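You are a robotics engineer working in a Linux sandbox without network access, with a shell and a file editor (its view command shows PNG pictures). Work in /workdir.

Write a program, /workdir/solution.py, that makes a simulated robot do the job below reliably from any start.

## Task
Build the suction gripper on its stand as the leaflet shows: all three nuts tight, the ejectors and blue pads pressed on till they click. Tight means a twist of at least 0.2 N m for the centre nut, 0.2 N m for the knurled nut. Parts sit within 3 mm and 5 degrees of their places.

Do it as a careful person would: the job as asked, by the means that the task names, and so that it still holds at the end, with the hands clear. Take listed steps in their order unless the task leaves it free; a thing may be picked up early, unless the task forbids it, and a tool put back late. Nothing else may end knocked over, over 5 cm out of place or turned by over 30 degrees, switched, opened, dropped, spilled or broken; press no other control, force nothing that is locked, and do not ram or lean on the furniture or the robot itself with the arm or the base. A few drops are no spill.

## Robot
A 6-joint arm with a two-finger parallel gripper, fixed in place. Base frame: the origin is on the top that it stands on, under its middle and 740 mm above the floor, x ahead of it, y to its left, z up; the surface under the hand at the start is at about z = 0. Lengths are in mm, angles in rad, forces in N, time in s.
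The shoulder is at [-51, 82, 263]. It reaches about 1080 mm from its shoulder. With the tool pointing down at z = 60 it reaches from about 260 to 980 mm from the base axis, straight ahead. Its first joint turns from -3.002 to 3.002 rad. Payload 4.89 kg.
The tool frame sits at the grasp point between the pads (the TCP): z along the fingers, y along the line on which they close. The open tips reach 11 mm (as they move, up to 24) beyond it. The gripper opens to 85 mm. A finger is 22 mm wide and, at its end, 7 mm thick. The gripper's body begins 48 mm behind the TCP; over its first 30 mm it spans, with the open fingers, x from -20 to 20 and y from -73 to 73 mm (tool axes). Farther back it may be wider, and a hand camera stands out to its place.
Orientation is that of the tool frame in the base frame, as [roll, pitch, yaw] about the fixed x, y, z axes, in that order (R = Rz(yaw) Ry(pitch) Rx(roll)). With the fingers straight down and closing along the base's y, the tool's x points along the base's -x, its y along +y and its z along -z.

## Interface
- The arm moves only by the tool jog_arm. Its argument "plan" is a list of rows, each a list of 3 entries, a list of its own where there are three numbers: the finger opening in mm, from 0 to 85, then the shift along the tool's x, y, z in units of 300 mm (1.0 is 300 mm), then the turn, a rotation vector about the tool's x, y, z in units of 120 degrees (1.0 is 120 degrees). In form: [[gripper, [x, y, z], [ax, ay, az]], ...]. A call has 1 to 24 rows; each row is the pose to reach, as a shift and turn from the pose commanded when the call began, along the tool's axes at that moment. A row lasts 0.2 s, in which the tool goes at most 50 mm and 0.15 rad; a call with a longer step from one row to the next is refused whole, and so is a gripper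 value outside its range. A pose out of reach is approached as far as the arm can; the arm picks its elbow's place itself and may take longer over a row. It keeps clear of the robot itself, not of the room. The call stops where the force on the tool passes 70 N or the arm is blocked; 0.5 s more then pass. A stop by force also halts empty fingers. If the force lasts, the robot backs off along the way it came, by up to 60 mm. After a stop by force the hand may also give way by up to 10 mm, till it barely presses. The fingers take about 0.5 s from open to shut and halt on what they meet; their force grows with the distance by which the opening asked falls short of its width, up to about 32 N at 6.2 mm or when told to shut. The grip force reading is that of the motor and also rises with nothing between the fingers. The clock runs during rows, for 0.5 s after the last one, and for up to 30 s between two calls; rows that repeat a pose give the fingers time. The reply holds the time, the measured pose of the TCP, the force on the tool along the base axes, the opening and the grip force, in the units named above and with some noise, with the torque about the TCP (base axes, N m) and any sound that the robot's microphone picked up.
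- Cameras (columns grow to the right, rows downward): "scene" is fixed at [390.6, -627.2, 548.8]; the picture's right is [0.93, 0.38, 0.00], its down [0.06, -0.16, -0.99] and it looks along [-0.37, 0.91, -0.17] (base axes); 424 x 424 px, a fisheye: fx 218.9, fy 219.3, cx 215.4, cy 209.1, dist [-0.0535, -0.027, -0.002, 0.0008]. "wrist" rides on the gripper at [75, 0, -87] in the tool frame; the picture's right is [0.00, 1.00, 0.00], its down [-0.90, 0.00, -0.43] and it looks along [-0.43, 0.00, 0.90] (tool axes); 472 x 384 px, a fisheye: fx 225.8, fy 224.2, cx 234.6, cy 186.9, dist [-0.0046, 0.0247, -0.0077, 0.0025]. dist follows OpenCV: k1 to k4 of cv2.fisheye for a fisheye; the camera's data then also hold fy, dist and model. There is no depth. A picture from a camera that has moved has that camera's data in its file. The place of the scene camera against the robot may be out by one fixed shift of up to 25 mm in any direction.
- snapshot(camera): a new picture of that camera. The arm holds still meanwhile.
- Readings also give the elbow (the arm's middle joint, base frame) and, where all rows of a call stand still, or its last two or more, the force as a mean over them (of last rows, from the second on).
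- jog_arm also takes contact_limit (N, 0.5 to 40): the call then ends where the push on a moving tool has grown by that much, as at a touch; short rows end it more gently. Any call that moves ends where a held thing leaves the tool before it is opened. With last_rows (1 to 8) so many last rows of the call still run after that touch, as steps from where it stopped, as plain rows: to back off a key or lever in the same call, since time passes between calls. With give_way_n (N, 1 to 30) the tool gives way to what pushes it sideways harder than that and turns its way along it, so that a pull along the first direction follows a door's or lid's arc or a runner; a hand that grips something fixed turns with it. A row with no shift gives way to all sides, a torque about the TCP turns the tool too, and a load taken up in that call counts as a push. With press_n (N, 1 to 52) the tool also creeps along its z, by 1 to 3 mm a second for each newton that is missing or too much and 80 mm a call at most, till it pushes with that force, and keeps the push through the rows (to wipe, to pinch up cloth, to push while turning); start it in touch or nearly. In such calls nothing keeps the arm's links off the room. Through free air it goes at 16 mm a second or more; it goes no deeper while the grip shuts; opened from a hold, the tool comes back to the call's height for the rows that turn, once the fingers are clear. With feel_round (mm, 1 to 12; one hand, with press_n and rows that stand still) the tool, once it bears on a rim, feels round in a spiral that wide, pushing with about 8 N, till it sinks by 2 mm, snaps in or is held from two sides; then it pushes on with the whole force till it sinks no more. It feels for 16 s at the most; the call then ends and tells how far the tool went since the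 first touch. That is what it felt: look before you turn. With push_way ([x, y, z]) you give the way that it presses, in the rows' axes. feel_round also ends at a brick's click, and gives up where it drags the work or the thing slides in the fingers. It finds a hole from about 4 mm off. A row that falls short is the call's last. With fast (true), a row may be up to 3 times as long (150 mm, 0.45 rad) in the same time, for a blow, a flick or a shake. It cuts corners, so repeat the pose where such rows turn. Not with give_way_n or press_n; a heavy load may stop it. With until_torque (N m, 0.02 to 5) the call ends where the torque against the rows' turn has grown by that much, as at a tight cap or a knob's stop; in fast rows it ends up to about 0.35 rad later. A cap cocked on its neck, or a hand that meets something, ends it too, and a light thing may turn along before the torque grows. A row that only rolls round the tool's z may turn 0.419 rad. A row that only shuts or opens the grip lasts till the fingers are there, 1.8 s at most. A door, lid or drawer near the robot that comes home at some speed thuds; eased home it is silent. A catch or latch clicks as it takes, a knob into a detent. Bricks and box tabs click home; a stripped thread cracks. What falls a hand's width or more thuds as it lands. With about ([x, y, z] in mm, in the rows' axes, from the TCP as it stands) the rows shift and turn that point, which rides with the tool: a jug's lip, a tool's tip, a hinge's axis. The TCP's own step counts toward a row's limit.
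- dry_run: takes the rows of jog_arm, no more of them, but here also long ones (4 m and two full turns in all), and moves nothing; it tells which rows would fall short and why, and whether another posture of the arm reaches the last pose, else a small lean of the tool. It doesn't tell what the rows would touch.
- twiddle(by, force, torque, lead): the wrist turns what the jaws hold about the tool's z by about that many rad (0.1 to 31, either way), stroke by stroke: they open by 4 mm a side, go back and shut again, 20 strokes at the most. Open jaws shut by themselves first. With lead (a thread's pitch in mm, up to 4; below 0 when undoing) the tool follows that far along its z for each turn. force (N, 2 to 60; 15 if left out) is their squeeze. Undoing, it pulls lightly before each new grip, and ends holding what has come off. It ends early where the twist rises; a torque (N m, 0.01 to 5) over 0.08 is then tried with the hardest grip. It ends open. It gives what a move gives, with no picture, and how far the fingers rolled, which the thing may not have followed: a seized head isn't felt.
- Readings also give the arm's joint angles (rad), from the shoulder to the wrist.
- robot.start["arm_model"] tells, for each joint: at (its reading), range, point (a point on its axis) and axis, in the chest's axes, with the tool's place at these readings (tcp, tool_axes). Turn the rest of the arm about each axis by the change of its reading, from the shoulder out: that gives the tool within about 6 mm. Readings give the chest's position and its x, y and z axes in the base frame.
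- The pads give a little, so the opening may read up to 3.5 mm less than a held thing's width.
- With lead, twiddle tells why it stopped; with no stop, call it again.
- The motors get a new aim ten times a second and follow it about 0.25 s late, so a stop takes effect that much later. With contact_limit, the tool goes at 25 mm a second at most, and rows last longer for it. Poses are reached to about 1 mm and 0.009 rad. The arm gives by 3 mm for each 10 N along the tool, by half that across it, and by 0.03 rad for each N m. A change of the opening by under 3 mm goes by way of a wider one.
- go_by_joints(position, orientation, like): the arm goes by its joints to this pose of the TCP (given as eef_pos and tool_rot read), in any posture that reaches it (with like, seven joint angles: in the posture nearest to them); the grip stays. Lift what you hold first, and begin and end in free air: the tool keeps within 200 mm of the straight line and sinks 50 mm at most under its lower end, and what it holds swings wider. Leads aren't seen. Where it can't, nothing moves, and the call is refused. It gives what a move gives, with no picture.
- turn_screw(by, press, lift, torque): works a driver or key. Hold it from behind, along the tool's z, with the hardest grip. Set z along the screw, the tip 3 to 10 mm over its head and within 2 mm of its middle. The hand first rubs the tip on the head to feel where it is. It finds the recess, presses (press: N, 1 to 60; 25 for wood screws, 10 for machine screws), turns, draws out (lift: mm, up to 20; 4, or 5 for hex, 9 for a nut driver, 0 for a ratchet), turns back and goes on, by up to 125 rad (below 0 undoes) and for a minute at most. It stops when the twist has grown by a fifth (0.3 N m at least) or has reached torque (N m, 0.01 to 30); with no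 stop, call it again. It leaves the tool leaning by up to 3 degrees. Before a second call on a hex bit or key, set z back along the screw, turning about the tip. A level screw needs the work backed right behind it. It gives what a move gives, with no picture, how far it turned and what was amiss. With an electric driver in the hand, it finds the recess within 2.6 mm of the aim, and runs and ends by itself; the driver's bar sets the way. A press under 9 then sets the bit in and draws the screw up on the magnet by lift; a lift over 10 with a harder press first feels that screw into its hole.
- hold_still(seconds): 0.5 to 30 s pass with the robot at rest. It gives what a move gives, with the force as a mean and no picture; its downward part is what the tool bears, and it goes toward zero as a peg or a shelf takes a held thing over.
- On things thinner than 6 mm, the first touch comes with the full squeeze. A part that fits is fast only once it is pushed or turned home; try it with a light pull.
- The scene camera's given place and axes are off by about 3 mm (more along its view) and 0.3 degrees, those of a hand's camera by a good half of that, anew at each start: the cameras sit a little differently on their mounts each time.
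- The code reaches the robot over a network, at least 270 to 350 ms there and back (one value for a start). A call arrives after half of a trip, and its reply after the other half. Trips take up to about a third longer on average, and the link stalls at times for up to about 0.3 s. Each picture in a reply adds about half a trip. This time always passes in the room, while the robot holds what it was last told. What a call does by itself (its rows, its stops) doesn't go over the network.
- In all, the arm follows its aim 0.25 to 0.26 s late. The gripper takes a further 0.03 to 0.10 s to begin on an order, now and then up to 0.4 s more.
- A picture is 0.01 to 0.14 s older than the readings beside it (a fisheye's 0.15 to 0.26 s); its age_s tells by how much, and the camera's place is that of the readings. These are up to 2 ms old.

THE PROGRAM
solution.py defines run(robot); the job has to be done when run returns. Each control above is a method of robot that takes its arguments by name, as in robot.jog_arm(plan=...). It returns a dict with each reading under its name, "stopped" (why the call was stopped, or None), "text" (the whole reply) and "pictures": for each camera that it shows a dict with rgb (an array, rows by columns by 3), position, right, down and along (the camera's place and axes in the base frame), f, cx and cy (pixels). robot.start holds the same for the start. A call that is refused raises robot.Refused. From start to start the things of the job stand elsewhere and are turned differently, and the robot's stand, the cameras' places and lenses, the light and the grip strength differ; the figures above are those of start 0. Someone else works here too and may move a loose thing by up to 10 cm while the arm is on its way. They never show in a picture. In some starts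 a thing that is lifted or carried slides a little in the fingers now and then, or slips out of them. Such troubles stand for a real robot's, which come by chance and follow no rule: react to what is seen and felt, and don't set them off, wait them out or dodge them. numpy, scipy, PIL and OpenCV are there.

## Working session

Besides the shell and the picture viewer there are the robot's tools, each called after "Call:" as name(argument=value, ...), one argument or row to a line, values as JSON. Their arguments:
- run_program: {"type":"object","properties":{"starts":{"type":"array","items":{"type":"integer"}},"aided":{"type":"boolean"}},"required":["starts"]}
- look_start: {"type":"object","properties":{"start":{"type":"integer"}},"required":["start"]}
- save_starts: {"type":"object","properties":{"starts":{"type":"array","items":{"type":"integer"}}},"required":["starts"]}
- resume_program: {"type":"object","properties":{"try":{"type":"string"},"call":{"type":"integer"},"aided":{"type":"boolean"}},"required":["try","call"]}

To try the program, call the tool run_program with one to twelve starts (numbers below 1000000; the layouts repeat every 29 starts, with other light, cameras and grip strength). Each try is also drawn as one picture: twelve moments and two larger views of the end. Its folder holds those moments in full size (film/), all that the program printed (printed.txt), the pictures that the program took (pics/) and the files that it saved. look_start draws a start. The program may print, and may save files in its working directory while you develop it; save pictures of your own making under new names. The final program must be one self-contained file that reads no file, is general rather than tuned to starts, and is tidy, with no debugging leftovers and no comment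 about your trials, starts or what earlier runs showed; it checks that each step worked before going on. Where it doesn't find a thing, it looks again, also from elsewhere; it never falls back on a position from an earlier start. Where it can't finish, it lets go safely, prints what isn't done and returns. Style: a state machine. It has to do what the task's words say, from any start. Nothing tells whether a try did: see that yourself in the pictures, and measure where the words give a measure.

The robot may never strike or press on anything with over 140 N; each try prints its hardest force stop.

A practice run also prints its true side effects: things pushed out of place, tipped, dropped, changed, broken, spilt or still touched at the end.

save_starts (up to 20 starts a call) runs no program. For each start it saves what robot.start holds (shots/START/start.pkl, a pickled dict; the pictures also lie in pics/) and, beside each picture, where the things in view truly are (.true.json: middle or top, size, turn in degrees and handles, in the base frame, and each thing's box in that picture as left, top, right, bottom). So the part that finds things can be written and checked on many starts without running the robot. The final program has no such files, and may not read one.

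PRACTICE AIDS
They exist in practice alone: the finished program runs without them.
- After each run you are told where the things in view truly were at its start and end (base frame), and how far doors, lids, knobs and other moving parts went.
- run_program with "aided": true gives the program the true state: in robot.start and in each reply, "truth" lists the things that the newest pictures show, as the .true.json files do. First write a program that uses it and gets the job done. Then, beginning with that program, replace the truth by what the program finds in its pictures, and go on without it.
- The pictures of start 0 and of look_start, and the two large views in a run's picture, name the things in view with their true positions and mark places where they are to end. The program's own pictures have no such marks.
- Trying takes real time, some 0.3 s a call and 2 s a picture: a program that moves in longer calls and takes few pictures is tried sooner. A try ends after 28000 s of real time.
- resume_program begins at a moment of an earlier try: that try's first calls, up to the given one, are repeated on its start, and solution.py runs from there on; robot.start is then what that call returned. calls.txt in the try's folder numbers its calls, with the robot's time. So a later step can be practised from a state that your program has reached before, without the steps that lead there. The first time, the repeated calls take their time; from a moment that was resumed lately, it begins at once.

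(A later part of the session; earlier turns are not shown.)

```bash
cd /workdir && cat dev/p5_*.py dev/p6_*.py
```

```text
# ----------------------------------------------------------------- the parts

SIDES = (-1, 1)
DOWELS = 19.0
BEAM_STUDS, EJECTOR_SEATS, POSTS = 122.0, 64.0, list(itertools.product((-17.0, 17.0), (-51.0, 51.0)))


def drilled(shape, z):
    shape.ring(z, 4.2, HOLE)
    for s in SIDES:
        shape.ring(z, 3.2, HOLE, s * DOWELS)
    return shape


def stand_shape():
    shape = Shape([block(70, 55, 0, 10)], [(0, 0, 10, 40, 27), (0, 0, 40, 50, 31), (0, 0, 50, 97, 3.9)]
                  + [(s * DOWELS, 0, 50, 81, 3) for s in SIDES])
    shape.rim(8.5, 69.8, 54.9, DARK, wall=8.5).ring(50, 30.9, LIGHT, wall=10).flank(53, 93, 3.8, ANY)
    for s in SIDES:
        shape.flank(53, 78, 2.9, ANY, s * DOWELS)
        shape.ring(11.5, 4.6, LIGHT, s * 57, -42).ring(11.5, 4.6, LIGHT, s * 57, 42)
    return shape


def beam_shape():
    studs = [(s * BEAM_STUDS, 0, 12, 35, 3.9) for s in SIDES]
    dowels = [(s * BEAM_STUDS + t * DOWELS, 0, 12, 19, 2.9) for s in SIDES for t in SIDES]
    pins = [(s * EJECTOR_SEATS + t * 10, 0, 12, 20, 2.4) for s in SIDES for t in SIDES]
    shape = drilled(Shape([block(150, 20, 0, 12)], studs + dowels + pins).rim(11.8, 150, 20, PALE, wall=11.8), 11.8)
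    for x, *_ in pins:
        shape.flank(13, 18, 2.35, GOLD, x).ring(19, 2.2, GOLD, x, wall=7)
    return shape


def plate_shape():
    rods = [(x, y, *piece) for x, y in POSTS
            for piece in ((8, 12, 7.5), (12, 31, 4.8), (31, 33, 5.9), (33, 42, 2.8))]
    shape = drilled(Shape([block(28, 62, 0, 8)], rods).rim(7.8, 28, 62, PALE, wall=7.8), 7.8)
    for x, y in POSTS:
        shape.ring(32.8, 5.85, GOLD, x, y, wall=2).flank(36, 40, 2.8, GOLD, x, y)
    return shape


def ejector_shape():
    shape = Shape([block(18.8, 8.9, 0, 24)], [(0, 0, 24, 35.5, 6)] + [(s * 13, 0, 24, 29, 4.6) for s in SIDES])
    shape.silhouette(DARK, [0]).ring(35, 6, (1, 0, 0), wall=11).flank(26, 33, 6, (1, 0, 0))
    return shape.ring(29, 4.6, BLUE, -13).ring(29, 4.6, BLUE, 13)


STAND, BEAM, PLATE, EJECTOR = stand_shape(), beam_shape(), plate_shape(), ejector_shape()
ADAPTER = drilled(Shape(rods=[(0, 0, 0.2, 19.8, 27.7)]).silhouette(RED, [0]), 19.8)
CENTRE_NUT = Shape(rods=[(0, 0, 0, 14.5, 13.8)]).ring(14.5, 13.7, PALE, wall=14.5).ring(14.5, 4.2, HOLE)
KNURLED_NUT = Shape(rods=[(0, 0, 0, 14.3, 13.9)]).silhouette(DARK, [0])
PAD = Shape(rods=[(0, 0, 0, 9, 6.4), (0, 0, 10.8, 11.8, 9.7), (0, 0, 19.5, 20.5, 10.1), (0, 0, 9, 19.5, 7.4)])
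PAD.silhouette(BLUE, [0, 1, 2])


def tray_shape(half_x, half_y, height, boxes):
    shape = Shape([block(half_x, half_y, 0, height), *boxes]).rim(height, half_x, half_y, DARK, wall=height)
    for sx, sy in itertools.product(SIDES, SIDES):
        shape.ring(height + 0.7, 2.9, LIGHT, sx * (half_x - 7), sy * (half_y - 7.3))
    return shape


PLATE_RACK = tray_shape(100, 62, 4, [block(87, 4, 4, 16, y=s * 40) for s in SIDES])
BEAM_REST = tray_shape(99.7, 30, 4, [block(4, 26, 4, 16, x=s * 80) for s in SIDES])
PAD_TRAY = tray_shape(109.4, 54.7, 8, [block(2.2, 2.2, 8, 13, x, s * 30) for x in (-78, -26, 26, 78) for s in SIDES])


def lying(height, lift, roll=0.0, pitch=0.0, turns=1, period=2 * PI):
    """Poses of a thing that is rolled and pitched about the point at that height
    on its axis, with this point at lift above the mat, in so many turns."""
    return [level((0, 0, lift), period * i / turns) @ spin(y=pitch) @ spin(x=roll) @ shift(z=-height)
            for i in range(turns)]


@dataclasses.dataclass(eq=False)
class Kind:
    """A sort of thing: how it is found, held and put on."""
    name: str
    shape: Shape
    paint: str                          # it shows as a patch of this paint,
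    half: tuple                         # of this half size,
    height: float                       # this high over the mat
    count: int = 1
    usual: tuple = (np.eye(4),)         # poses that it lies in, about
    odd: tuple = ()                     # the same when it has toppled
    leans: bool = False                 # whether it may lie aslant on other things
    symmetry: int = 2                   # turns in which it is the same; many if it is round
    faces: tuple = ()                   # (turn, width) of each way to close the fingers on it
    waist: float = 0.0                  # height of the middle of those faces
    depths: tuple = ()                  # how far the tips may go past the waist, best first
    offsets: tuple = (0,)               # how far off its middle it may be held
    joint: str = "rests"                # rests, screws or snaps
    entry: float = 0.0                  # height over its seat at which it meets the pins

    @property
    def spread(self):
        return np.array([15, 15, 12, 0.3, 0.3, 0.3] if self.leans else [15, 15, 0.3, 1e-4, 1e-4, 0.3])


def all_round(width):
    return tuple((i * PI / 12, width) for i in range(24))


def slants(height, table):
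    return [T for lift, roll, pitch in table for T in lying(height, lift, roll, pitch)]


STANDS = Kind("stand", STAND, "plain", (70, 55), 12)
TRAYS = [Kind("plate rack", PLATE_RACK, "grey", (100, 62), 5), Kind("pad tray", PAD_TRAY, "grey", (109, 55), 8),
         Kind("beam rest", BEAM_REST, "plain", (100, 30), 5)]
ADAPTERS = Kind("flange adapter", ADAPTER, "red", (27, 27), 19, usual=lying(0, 0, turns=10, period=PI),
                faces=all_round(55.5), waist=10, depths=(6, 2, -3), entry=47)
BEAMS = Kind("cross beam", BEAM, "white", (150, 20), 22, leans=True,
             usual=slants(12, [(12, 0, 0), (28, 0, 0), (25, 0, 0.1), (25, 0, -0.1),
                               (24, 0.3, 0), (24, -0.3, 0), (24, 0.6, 0), (24, -0.6, 0)]),
             faces=((0, 40), (PI, 40)), waist=6, depths=(4, 2.5, 1, -0.5, -2),
             offsets=(0, 10, -10, 20, -20, 32, -32), entry=27)
PLATES = Kind("pad plate", PLATE, "white", (28, 62), 14, count=2, leans=True,
              usual=slants(8, [(8, 0, 0), (22, 0, 0), (18, 0.2, 0), (18, -0.2, 0), (18, 0, 0.3), (18, 0, -0.3)]),
              faces=((PI / 2, 56), (-PI / 2, 56)), waist=4, depths=(2.5, 1, -0.5),
              offsets=(0, 10, -10, 20, -20, 32, -32, 44, -44), entry=23)
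NUT = dict(symmetry=12, faces=all_round(27.6), waist=7.2, depths=(5, 3, 1, -1.5), offsets=(0, 4, -4),
           joint="screws", entry=15)
CENTRE_NUTS = Kind("centre nut", CENTRE_NUT, "white", (13, 13), 14, **NUT)
KNURLED_NUTS = Kind("knurled nut", KNURLED_NUT, "black", (13, 13), 11, count=2, **NUT)
EJECTORS = Kind("ejector", EJECTOR, "navy", (16, 16), 29, count=2, usual=lying(0, 0, turns=8, period=PI),
                odd=lying(24, 9, roll=PI / 2, turns=16) + lying(24, 19, pitch=PI / 2, turns=16),
                faces=((0, 18), (PI, 18), (PI / 2, 37.6), (-PI / 2, 37.6)), waist=13, depths=(7, 4, 1, -3),
                offsets=(0, 5, -5), joint="snaps", entry=8)
PADS = Kind("pad", PAD, "blue", (10, 10), 20, count=8, symmetry=12,
            odd=lying(20.5, 0, roll=PI) + lying(11.3, 9.3, roll=1.28, turns=10) + lying(11.3, 9.7, roll=1.53, turns=10),
            faces=all_round(20), waist=15, depths=(9, 6.5, 4, 1.5), offsets=(0, 4, -4), joint="snaps", entry=9)
FINDING_ORDER = [BEAMS, PLATES, *TRAYS, ADAPTERS, PADS, EJECTORS, KNURLED_NUTS, CENTRE_NUTS]


class Seat:
    """The place of one part, on the stand or on a part in an earlier seat."""

    def __init__(self, kind, base, x, y, z):
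        self.kind, self.base, self.offset = kind, base, shift(x, y, z)
        self.part, self.done, self.setbacks = None, False, 0

    @property
    def goal(self):
        return self.base.T @ self.offset

    @property
    def T(self):
        return self.goal if self.part is None else self.part.T


def leaflet_order(stand):
    beam = Seat(BEAMS, stand, 0, 0, 70)
    plates = [Seat(PLATES, beam, s * BEAM_STUDS, 0, 12) for s in SIDES]
    return [Seat(ADAPTERS, stand, 0, 0, 50), beam, Seat(CENTRE_NUTS, stand, 0, 0, 82), *plates,
            *[Seat(KNURLED_NUTS, beam, s * BEAM_STUDS, 0, 20) for s in SIDES],
            *[Seat(EJECTORS, beam, s * EJECTOR_SEATS, 0, 12) for s in SIDES],
            *[Seat(PADS, plate, x, y, 33) for plate in plates for x, y in POSTS]]


# ------------------------------------------------------------ finding things

def ramp(x, low, high):
    return np.clip((x - low) / (high - low), 0, 1)


def paints(colours, mat_colour):
    """How far each colour belongs to each paint, judged against the mat in the same picture."""
    red, green, blue = np.moveaxis(np.log((colours + 6) / (mat_colour + 6)), -1, 0)
    red, blue = red - green, blue - green
    grey = ramp(red, 0.10, 0.22) * ramp(red, 0.6, 0.45) * ramp(blue, -0.08, 0.02) * ramp(blue, 0.45, 0.3)
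    return {"red": ramp(red, 0.5, 0.75),
            "blue": ramp(blue, 0.25, 0.42) * ramp(red, 0.0, -0.12),
            "navy": ramp(blue, 0.25, 0.45) * ramp(red, -0.12, -0.02),
            "plain": grey,
            "white": grey * ramp(green, -0.25, 0.0),
            "grey": grey * ramp(green, 0.05, -0.15),
            "black": ramp(green, -0.55, -0.85) * ramp(red, 0.05, 0.15) * ramp(red, 0.6, 0.45) * ramp(blue, 0.5, 0.35)}


class Chart:
    """The mat from above, in cells, as some views show it."""
    CELL = 2.5

    def __init__(self, mat, views, others):
        self.mat, self.layers = mat, []
        xs, ys = (np.arange(-size / 2, size / 2, self.CELL) for size in (MAT_LENGTH, MAT_DEPTH))
        self.cells = np.stack([*np.meshgrid(xs, ys), np.zeros((len(ys), len(xs)))], -1)
        coarse = at(mat, self.cells[2::4, 2::4] + 15 * UP)
        for view in views:
            sight = view.eye - coarse
            weight = ramp(unit(sight)[..., 2], 0.5, 1.0) ** 2 / (sight ** 2).sum(-1) * 1e5
            near = weight > 0
            weight[near] *= view.sees(coarse[near], others)
            colours = view.colours(coarse[weight > 0] - 15 * UP)
            if is_green(colours).sum() > 30:
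                weight = cv2.resize(cv2.erode(weight, np.ones((3, 3))), self.cells.shape[1::-1])
                self.layers.append((view, weight, np.median(colours[is_green(colours)], axis=0)))

    def painted(self, paint, height):
        total, weights = np.zeros((2, *self.cells.shape[:2]))
        for view, weight, mat_colour in self.layers:
            seen = weight > 0
            colours = view.colours(at(self.mat, self.cells[seen] + height * UP))
            total[seen] += weight[seen] * paints(colours, mat_colour)[paint]
            weights += weight
        return (total / np.maximum(weights, 0.01)).astype(np.float32)

    def patches(self, paint, height, half, count):
        """Poses of the best patches of that paint and half size, as (score, pose)."""
        image = self.painted(paint, height)
        size = int((np.hypot(*half) + 10) / self.CELL)
        offsets = np.mgrid[-size:size + 1, -size:size + 1][::-1].transpose(1, 2, 0) * self.CELL
        yaws = [0.0] if half[0] == half[1] else np.arange(0, PI, min(0.2, 8 / max(half)))
        scores = []
        for yaw in yaws:
            local = np.abs(offsets @ turn((0, 0, yaw))[:2, :2])
            beyond = np.linalg.norm(local, axis=2) - half[0] if len(yaws) == 1 else (local - half).max(2)
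            inside, border = beyond < 0, (beyond > 3) & (beyond < 10)
            kernel = inside / inside.sum() - 0.7 * border / border.sum()
            scores.append(cv2.filter2D(image, -1, kernel.astype(np.float32), borderType=cv2.BORDER_CONSTANT))
        best, turns = np.max(scores, axis=0), np.argmax(scores, axis=0)
        found = []
        for _ in range(count):
            _, score, _, (column, row) = cv2.minMaxLoc(best)
            found.append((score, self.mat @ level(self.cells[row, column], yaws[turns[row, column]])))
            cv2.circle(best, (column, row), int(max(15, 1.2 * min(half)) / self.CELL), -1, -1)
        return found


def best_views(point, views, count):
    seeing = [view for view in views if view.sees(point[None])[0]]
    return sorted(seeing, key=lambda v: np.linalg.norm(v.eye - point) / max(unit(v.eye - point)[2], 0.1))[:count]


def middle_of(kind, T):
    return at(T, kind.waist * UP)


class Bench:
    """What is known of the bench: its furniture, its fixtures and the parts on it."""

    def __init__(self, mat):
        self.mat = mat
        self.table = Thing(MAT, mat)
        self.furniture = [Thing(PANEL, mat), Thing(ROBOT_STAND, np.eye(4))]
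        self.unknown = [Thing(Shape([block(MAT_LENGTH / 2, MAT_DEPTH / 2, -40, 95)]), mat)]
        self.fixtures, self.loose, self.built = [], [], []

    def things(self, without=()):
        """Everything that lies on the mat."""
        return [t for t in self.fixtures + self.built + self.loose if t not in without]

    def obstacles(self, without=()):
        return [self.table] + self.unknown + self.things(without) + self.furniture

    def around(self, T, kind, without=()):
        """What may hide a thing of this kind there."""
        return blockers(t for t in self.things(without) if t in self.built
                        or apart(t.T, T) < t.shape.solid.radius + kind.shape.solid.radius + 70)

    def missing(self, kind):
        return kind.count - sum(t.kind is kind for t in self.things())

    def floor(self, point):
        """The height of the mat or of a fixture's plate under this point."""
        plates = [(t.shape.solid.half[0], at(inverse(t.T), point)) for t in self.fixtures]
        return max([0.0] + [2 * half[2] for half, local in plates if (np.abs(local[:2]) < half[:2]).all()])

    def identify(self, kind, seed, views, without=()):
        """The pose in which a thing of this kind best fits the views near the seed, and how well."""
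        others = self.around(seed, kind, without)
        distance = np.linalg.norm(views[0].eye - seed[:3, 3])
        reach = np.clip(0.3 * max(kind.half), 4, 9) * views[0].focal[0] / distance
        reaches = (1.3 * reach + 1, 0.7 * reach + 1, 2.5, 1.5)
        seed = level((*seed[:2, 3], self.floor(seed[:3, 3]) if max(kind.half) < 30 else 0), yaw_of(seed))
        best = (seed, 0.0)
        for guesses, handicap in ((kind.usual, 0.0), (kind.odd, 0.05)):
            for guess in guesses:
                if best[1] < 0.9:
                    T, score = fit(kind.shape, seed @ guess, views, others, kind.spread, reaches)
                    best = max(best, (T, score - handicap), key=lambda pair: pair[1])
        if kind is BEAMS:
            again = [fit(BEAM, best[0] @ shift(x=s * DOWELS), views, others, kind.spread, reaches[1:]) for s in SIDES]
        elif kind.faces and not kind.leans and best[1] < 0.7:
            T, score = fit(kind.shape, best[0], views, others, (6, 6, 6, 0.1, 0.1, 0.2), reaches)
            again = [(T, score - 0.12)]
        else:
            again = []
        return max([best] + again, key=lambda pair: pair[1])

    def overlaps(self, kind, T):
        points = at(T, kind.shape.skin)
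        return any(t.room(points) < -3.5 or (t.kind is kind and apart(t.T, T) < 12) for t in self.things() + self.furniture) \
            or (kind in TRAYS and any(apart(t.T, T) < 80 for t in self.fixtures))

    def detect(self, views):
        """Adds what the views show of the things that are still missing."""
        chart = Chart(self.mat, views, blockers(self.furniture + self.built))
        for kind in FINDING_ORDER:
            if not self.missing(kind):
                continue
            home, doubtful = self.fixtures if kind in TRAYS else self.loose, []
            for patch, seed in chart.patches(kind.paint, kind.height, kind.half, kind.count + 8):
                top = seed[:3, 3] + kind.height * UP
                taken = kind.faces and any(t.room(top[None] - 5 * UP) < 3 for t in self.loose if t.kind is not BEAMS)
                seeing = best_views(top, views, 3)
                if patch < (0.08 if kind is EJECTORS else 0.3) or taken or not seeing or not self.missing(kind):
                    continue
                T, score = self.identify(kind, seed, seeing)
                if score > 0.72 and not self.overlaps(kind, T):
                    home.append(Thing(kind.shape, T, kind, seeing))
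                elif score > 0.5:
                    doubtful.append((score, Thing(kind.shape, T, kind, seeing)))
            for _, thing in sorted(doubtful, key=lambda pair: -pair[0]):
                if self.missing(kind) and not self.overlaps(kind, thing.T):
                    home.append(thing)

    def refresh(self, part, view):
        """Measures a loose part again; tells whether it is still there."""
        kind, others = part.kind, self.around(part.T, part.kind, [part])
        play = (4, 4, 1, 0.02, 0.02, 0.15) if kind.leans else (4, 4, 0.3, 1e-4, 1e-4, 0.15)
        T, score = fit(kind.shape, part.T, [view], others, play, (6, 4, 2, 1.5))
        if score < 0.8 and not kind.leans:
            seed = level(middle_of(kind, part.T), yaw_of(part.T))
            other, better = self.identify(kind, seed, [view], [part])
            T, score = (other, better) if better > score + 0.05 else (T, score)
        if score < 0.5:
            return False
        part.views = [view] + (part.views[:3] if apart(T, part.T) < 2.5 else [])
        part.T = fit(kind.shape, T, part.views, others, kind.spread, (2, 1.5))[0] if kind.leans else T
        return True
```

```bash
cd /workdir && cat dev/p7_*.py dev/dbg.py; cat tmp/lib.py; cat tmp/plan.py
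```

```text
# -------------------------------------------------------------------- grasps

FITS = ((0.0, 6.0, 3.0), (0.5, 4.0, 1.5), (1.6, 2.5, 0.3))     # cost, gap beside the part, growth of the fingers
TRAVEL_ROOM = 11.0
REGRASP_COST = 3.0


@dataclasses.dataclass
class Grasp:
    """tool is the tool's pose in the part's frame.  A square grasp is along the part's axis."""
    tool: np.ndarray
    face: float
    width: float
    opening: float
    square: bool
    cost: float
    back: float = 0.0
    way_out: tuple = ()


def grasp_options(kind, T):
    """All grasps of a part that lies at T, as (cost, numbers), cheapest first."""
    options = []
    rolls = (0, 0.2, -0.2, 0.4, -0.4) if kind.leans else (0,)
    for face, width in kind.faces:
        up = (T @ spin(z=face) @ FLIP)[2, :3]
        if abs(up[1]) > (0.8 if kind.leans else 0.35):
            continue
        plumb = np.arctan2(-up[0], -up[2])
        leans = [0.0] + [wrap(plumb + 0.17 * i) for i in range(-7, 8) if abs(wrap(plumb + 0.17 * i)) > 0.08]
        for lean, roll, depth, offset, (cramp, space, grow) in itertools.product(
                leans, rolls, kind.depths, kind.offsets, FITS):
            square = lean == 0 and roll == 0 and abs(offset) <= (0 if kind.joint == "screws" else 22)
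            cost = (REGRASP_COST * (not square) + abs(wrap(lean - plumb)) + 0.6 * abs(lean) + 5 * abs(roll) + cramp
                    + 1.8 * (kind.depths[0] - depth) / (kind.depths[0] - kind.depths[-1])
                    + 1.5 * abs(offset) / max(max(kind.offsets), 1) + 0.3 * (width > kind.faces[0][1]))
            if abs(wrap(lean - plumb)) < 1.25:
                options.append((cost, face, width, lean, roll, depth, offset, space, grow, square))
    return sorted(options)


class Grasper:
    """Chooses how to take a part, where to put it aside and how to hold it over its seat."""

    def __init__(self, planner, bench, hand):
        self.planner, self.bench, self.hand = planner, bench, hand

    def best(self, part, things, seat=None, shunned=(), limit=np.inf):
        """The cheapest grasp that clears the things; a square one has to suit the seat as well."""
        kind, arm = part.kind, self.planner.arm
        far, best = set(), None
        for cost, face, width, lean, roll, depth, offset, space, grow, square in grasp_options(kind, part.T):
            if cost >= (limit if best is None else best.cost):
                break
            if (face, lean, roll) in far:
                continue
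            width = width * np.cos(roll) + 2 * kind.waist * abs(np.sin(roll))
            tool = spin(z=face) @ shift(offset, 0, kind.waist) @ FLIP @ spin(y=lean) @ spin(x=roll) \
                @ shift(z=depth - tip_reach(width))
            T = part.T @ tool
            q = arm.joints(T)
            if q is None or arm.joints(T @ shift(z=-45)) is None:
                far.add((face, lean, roll))
                continue
            cost += 0.06 * abs(q[5]) + sum(2.0 for S in shunned if np.linalg.norm(gap(S, T)[3:]) < 0.4 and apart(S, T) < 15)
            grasp = Grasp(tool, face, width, round(width + 2 * space), square, cost)
            if best is not None and cost >= best.cost or not self.reachable(part, grasp, grow, things):
                continue
            if square and seat is not None and self.seating(seat, grasp, inverse(tool)) is None:
                grasp.square, grasp.cost = False, cost + REGRASP_COST
            if (grasp.square or self.resting_poses(kind, grasp, inverse(tool), tilt_of(part.T))) \
                    and grasp.cost < (limit if best is None else best.cost):
                best = grasp
        return best

    def reachable(self, part, grasp, grow, things):
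        """Whether the fingers get to the part and out again with it; notes the ways in the grasp."""
        free, T = self.planner.free, part.T @ grasp.tool
        opened, closed = gripper_points(grasp.opening, grow), gripper_points(round(grasp.width), grow)
        if self.bench.table.room(at(T, closed)) < 1.0 or not free(T, opened, things + [part], 1.0) \
                or not free(T, closed, things, 1.0):
            return False
        for grasp.back in range(12, 150, 12):
            hover = T @ shift(z=-grasp.back)
            if not free(hover, opened, things + [part], 1.0):
                return False
            if grasp.back > 40 and free(hover, opened, things + [part], TRAVEL_ROOM):
                break
        eye = (hover @ self.hand.mount)[:3, 3]
        top = at(part.T, part.shape.skin[::7])
        if np.mean(np.any([t.shape.solid.hides(at(inverse(t.T), top), at(inverse(t.T), eye))
                           for t in things if t.kind and apart(t.T, part.T) < 300] or [[0]], axis=0)) > 0.5:
            return False
        load = at(inverse(grasp.tool), part.shape.skin)
        least = np.minimum([t.room(at(T, load)) for t in things], 0.5) - 0.8
        points = np.vstack([gripper_points(round(grasp.width)), load])
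        for rise, way in ((0, UP), (0, -T[:3, 2]), (8, unit(-T[:3, 2] * (1, 1, 0.2)))):
            first = shift(z=rise) @ T
            for distance in (3, 7, *range(12, 170, 12)):
                last = shift(*distance * way) @ first
                if not free(last, points, things, least):
                    break
                if distance > 20 and free(last, points, things, TRAVEL_ROOM):
                    grasp.way_out = [inverse(T) @ P for P in (first, last)[rise == 0:]]
                    return True
        return False

    def seating(self, seat, grasp, held):
        """The turn of the seat's goal at which the hand can put the held part there, or None."""
        things, options = self.bench.obstacles(self.bench.loose), []
        for i in range(seat.kind.symmetry):
            goal = seat.goal @ spin(z=2 * PI * i / seat.kind.symmetry)
            q = self.planner.arm.joints(goal @ inverse(held))
            if q is not None:
                options.append((abs(q[5]), i, goal))
        for grow, least in ((3.0, 0.5), (1.0, 0.0)):
            points = np.vstack([gripper_points(round(grasp.width) + extra, grow) for extra in (0, 8)])
            for _, _, goal in sorted(options):
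                if all(self.planner.free(shift(z=rise) @ goal @ inverse(held), points, things, least)
                       for rise in (0, 20, 45, 75)):
                    return goal
        return None

    def resting_poses(self, kind, grasp, held, tilt):
        """Poses over the origin in which the held part can be set down: upright,
        or on its side if it lay upside down."""
        poses = []
        for pitch in (0.0,) if tilt < 2.2 else (PI / 2, -PI / 2):
            T = spin(y=pitch) @ spin(z=-grasp.face)
            T = shift(z=-at(T, kind.shape.skin)[:, 2].min()) @ T
            tool = T @ inverse(held)
            if at(tool, gripper_points(round(grasp.width)))[:, 2].min() > 0.3 \
                    and (at(tool, WRIST_SPHERES[:, :3])[:, 2] - WRIST_SPHERES[:, 3]).min() > 6:
                poses.append(T)
        return poses

    def free_spot(self, part, grasp, held, ghosts, shunned):
        """A pose on the bare mat at which the held part can be left and taken up again."""
        bench, kind = self.bench, part.kind
        things = bench.obstacles([part])
        xs, ys = (np.arange(45 - size / 2, size / 2 - 44, 20) for size in (MAT_LENGTH, MAT_DEPTH))
        spots = at(bench.mat, np.stack([*np.meshgrid(xs, ys), np.zeros((len(ys), len(xs)))], -1).reshape(-1, 3))
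        radii = np.linalg.norm((spots - self.planner.arm.hub)[:, :2], axis=1)
        spots = spots[(radii > 340) & (radii < 800)]
        spots = spots[np.argsort(np.linalg.norm(spots - part.T[:3, 3], axis=1)
                                 + 0.5 * np.linalg.norm(spots - bench.fixtures[0].T[:3, 3], axis=1))]
        above = [spots + z * UP for z in (3, 75)]
        clear = np.min([t.shape.solid.distances(at(inverse(t.T), points)).min(0)
                        for t in things[1:] + ghosts for points in above], axis=0)
        opened = gripper_points(round(grasp.width) + 12, 2.0)
        for room in (34, 22, 12):
            for spot in spots[clear > room + min(kind.half)]:
                if any(np.linalg.norm(spot - S[:3, 3]) < 50 for S in shunned):
                    continue
                options = []
                for rest, i in itertools.product(self.resting_poses(kind, grasp, held, tilt_of(part.T)), range(18)):
                    T = level(spot, yaw_of(bench.mat) + i * PI / 9) @ rest
                    q = self.planner.arm.joints(T @ inverse(held))
                    if q is not None:
                        options.append((abs(q[5] - self.hand.reply["joint angles"][6]) + 3 * abs(q[4] - PI / 2), len(options), T))
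                for _, _, T in sorted(options):
                    outline, tool = at(T, kind.shape.skin), T @ inverse(held)
                    edge = np.abs(at(inverse(bench.mat), outline)[:, :2]).max(0) - (MAT_LENGTH / 2, MAT_DEPTH / 2)
                    if edge.max() > -25 or any(t.room(outline) < room for t in things[1:] + ghosts):
                        continue
                    if not all(self.planner.free(P, opened, things[1:], 4.0) for P in
                               (tool, shift(z=40) @ tool, tool @ shift(z=-30), tool @ shift(z=-60))):
                        continue
                    if tilt_of(T) > 0.1 or self.best(Thing(kind.shape, T, kind), things + ghosts, limit=1.5):
                        return T
                    break
        return None


# ======== development only
import pickle, time as _time
STD=('time_s','eef_pos','tool_rot','wrist_force','mean force','moment','width','grip_force','joint angles','elbow','joints allow a turn about the tool\'s z of','chest position','chest axes')
def run(robot):
    np.set_printoptions(precision=2,suppress=True,linewidth=200)
    J=Job(robot); H=J.hand; out=open('log.txt','w'); views=[]
    def log(*a): print(f"{H.reply['time_s']:7.1f}",*a,file=out,flush=True)
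    def G(g): return np.r_[g[:3],np.degrees(g[3:])]
    def wrap_(obj,name,after,before=None):
        f=getattr(obj,name)
        def g(*a,**k):
            b=before(*a,**k) if before else None
            r=f(*a,**k); after(r,b,*a,**k); return r
        g.__name__=name; setattr(obj,name,g)
    def extra(r): return [l[:110] for l in r['text'].splitlines() if l.split(':')[0] not in STD]
    def noted(r,b,reply,**k):
        e=[l for l in extra(reply) if 'changed by as much' not in l]
        if e: log('    reply',e)
    wrap_(H,'note',noted)
    wrap_(H,'look',lambda v,b:(views.append((H.reply['time_s'],v.rgb,v.tool,v.opening,v.focal,v.centre,v.dist,J.held,[(t.kind.name,t.T) for t in J.bench.things()] if hasattr(J,'bench') else [])),log('    look',len(views)-1)))
    wrap_(J,'say',lambda r,b,t:log('SAY',t))
    wrap_(J,'plan',lambda r,b,part,aside:log('plan',part.kind.name,part.T[:3,3],'tilt',round(np.degrees(tilt_of(part.T))),'aside',aside,r and ('cost %.1f sq %d open %d back %d worldlean %d'%(J.grasp.cost,J.grasp.square,J.grasp.opening,J.grasp.back,np.degrees(PI-tilt_of(part.T@J.grasp.tool))),'tip',at(J.grasp.tool,(0,0,tip_reach(J.grasp.width)))),'cpu %.1f'%(_time.process_time()-b)),lambda *a:_time.process_time())
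    wrap_(J,'measure_hold',lambda r,b:log('  hold q %.2f'%r,'change',G(gap(inverse(b),inverse(J.held))),'mid',middle_of(J.part.kind,J.held),'w',H.width),lambda:J.held)
    def pressed(r,b,force,rows,**k):
        s=J.seat
        if J.held is not None:
            g=G(gap(s.goal,H.T@J.held)); g[5]=wrap(g[5],360/s.kind.symmetry); T=H.T@J.held
            log('  press',force,k,'off',g[:3],'tilt %.1f yaw %.1f'%(np.degrees(tilt_of(T)),wrap(np.degrees(yaw_of(T)-yaw_of(s.goal)),360/s.kind.symmetry)),'F',s.goal[:3,:3].T@H.force)
        else: log('  press',force,'tool',at(inverse(s.goal),H.T[:3,3]),H.force)
    wrap_(H,'press',pressed)
    wrap_(H,'settle',lambda r,b,T,tol:log('  settle',G(gap(T,H.T)),'%.1f s'%(H.reply['time_s']-b)),lambda *a:H.reply['time_s'])
    wrap_(H,'feel',lambda r,b,T,l:log('  feel touched' if r else '  feel',gap(T,H.T)[:3]))
    wrap_(H,'grip',lambda r,b,o:log('  grip',round(o,1),H.width,H.force) if o==0 else None)
    wrap_(H,'twiddle',lambda r,b,by,**k:log('  twiddle',round(by,1),'tool',at(inverse(J.seat.goal),H.T[:3,3]),'w',H.width))
    wrap_(J,'height_in_seat',lambda r,b:log('  height',r))
    wrap_(J,'measure_built',lambda r,b:log('  built',[(s.kind.name,G(gap(s.goal,s.T))) for s in J.seats if s.kind.leans and s.done]))
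    def surveyed(r,b):
        log('mount',H.mount[:3,3],'stand',J.bench.fixtures[0].T[:3,3],np.degrees(yaw_of(J.bench.fixtures[0].T)),[t.kind.name for t in J.bench.fixtures])
        wrap_(J.bench,'refresh',lambda r,b,part,v:log('  refresh',r,G(gap(b,part.T))),lambda part,v:part.T)
        wrap_(J.bench,'detect',lambda r,b,v:log('  detect',len(v),[(t.kind.name,t.T[:3,3],round(np.degrees(tilt_of(t.T)))) for t in J.bench.loose if t not in b]),lambda v:list(J.bench.loose))
    wrap_(J,'survey',surveyed)
    try: J.run()
    finally:
        log('cpu',_time.process_time())
        pickle.dump(dict(views=views,mount=H.mount,mat=J.bench.mat,leaflet=J.leaflet.T,start={k:v for k,v in robot.start.items() if k!='pictures'}),open('views.pkl','wb'))
import sys,pickle,glob,os,json
exec(''.join(open(f).read() for f in sorted(glob.glob('/workdir/dev/p[1-8]_*.py'))))
np.set_printoptions(precision=2,suppress=True,linewidth=170)
_a=np.arctan2(0.431,0.9023); NOM=pose([75,0,-87.25],np.array([[0,1,0],[-np.cos(_a),0,-np.sin(_a)],[-np.sin(_a),0,np.cos(_a)]]).T)
RUNS=sorted([r.split('/')[-2] for r in glob.glob('/workdir/runs/01[012]*/survey.pkl')],key=lambda s:int(s.split('start')[1]))
def draw(view,items,S=4,half=(70,60),centre=None,others=()):
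    c=view.project(items[0][1][:3,3] if centre is None else np.array(centre,float)); x0=int(c[0]-half[0]); y0=int(c[1]-half[1])
    M=np.array([[S,0,-(x0-0.5)*S-0.5],[0,S,-(y0-0.5)*S-0.5]],float)
    im=cv2.warpAffine(view.rgb[:,:,::-1].copy(),M,(int(2*half[0]*S),int(2*half[1]*S)),flags=cv2.INTER_CUBIC)
    for shape,T in items:
        o=Outline(shape,T,view,others).search(1.5); m=o.misses(T) if len(o.points) else []
        for p,w,e in zip(o.pixels,o.weights,m):
            q=M@[p[0],p[1],1]
            cv2.circle(im,(int(q[0]*16),int(q[1]*16)),18,(0,255,255) if (w>0.25 and abs(e)<0.8) else (255,0,255),-1,cv2.LINE_AA,4)
    return im
def grid(ims,n,out='/workdir/tmp/a.png'):
    ims=list(ims)
    while len(ims)%n: ims.append(np.zeros_like(ims[0]))
    cv2.imwrite(out,np.vstack([np.hstack(ims[i:i+n]) for i in range(0,len(ims),n)]))
def survey(run):
    d=pickle.load(open(f'/workdir/runs/{run}/survey.pkl','rb'))
    d['views']=[View(pic,given_pose(pic)@inverse(NOM),NOM,w) for tag,pic,tool,w in d['log']]; return d
def tri(obs):
    A=np.zeros((3,3));b=np.zeros(3)
    for v,uv in obs:
        d=v.rays(uv); M=np.eye(3)-np.outer(d,d); A+=M; b+=M@v.eye
    P=np.linalg.solve(A,b)
    return P,[round(float(np.linalg.norm(v.project(P)-uv)),1) for v,uv in obs]
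def ortho(v,T,w,h,res,z=0):
    xs=np.arange(-w/2,w/2+1e-6,res); ys=-np.arange(-h/2,h/2+1e-6,res)
    P=at(T,np.stack([*np.meshgrid(xs,ys),np.full((len(ys),len(xs)),z)],-1))
    return v.colours(P)[:,:,::-1].astype(np.uint8).copy()
exec(open('/workdir/tmp/lib.py').read())
import time,types
def world(r):
    d=survey(r); V=d['views'][3:]; b=Bench(d['M']); L=find_leaflet(b.mat,best_views(d['L'][:3,3],V,5))[0]; b.furniture.append(Thing(LEAFLET,L))
    C=Chart(b.mat,V,blockers(b.furniture))
    S,q=max((b.identify(STANDS,seed,[v]) for sc,seed in C.patches('plain',12,STANDS.half,6) for v in best_views(seed[:3,3],V,2)),key=lambda p:p[1])
    m,S,qq=calibrate(STAND,S,best_views(S[:3,3]+50*UP,V,8),NOM)
    for v in V: v.remount(m)
    b.fixtures.append(Thing(STAND,S,STANDS)); b.detect(V)
    NAME={'ejector':'vacuum ejector','pad':'suction pad'}; bad=[]
    for t in b.loose:
        c=at(t.T,(0,0,t.shape.skin[:,2].max()/2)); tr=min([x for x in d['truth'] if x['name']==NAME.get(t.kind.name,t.kind.name)],key=lambda x:np.linalg.norm(c-x['centre']))
        if np.linalg.norm(c-tr['centre'])>4 or abs(np.degrees(tilt_of(t.T))-tr['tilt'])>8: bad.append((t.kind.name,c-tr['centre'],round(np.degrees(tilt_of(t.T))),tr['tilt']))
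    print(r,'q %.2f %.2f'%(q,qq),'leaf',gap(d['L'],L)[:2].round(),'missing',[k.name for k in FINDING_ORDER if b.missing(k)],'bad',bad,[at(inverse(b.mat),t.T[:3,3])[:2].round().tolist() for t in b.fixtures[1:]],flush=True)
    return r,dict(M=b.mat,L=L,things=[(t.kind.name,t.T) for t in b.things()],start={k:v for k,v in d['start'].items() if k!='pictures'},truth=d['truth'])
if __name__=='__main__':
    import multiprocessing as mp
    with mp.Pool(2) as p: pickle.dump(dict(p.map(world,RUNS)),open('/workdir/tmp/worlds.pkl','wb'))
```

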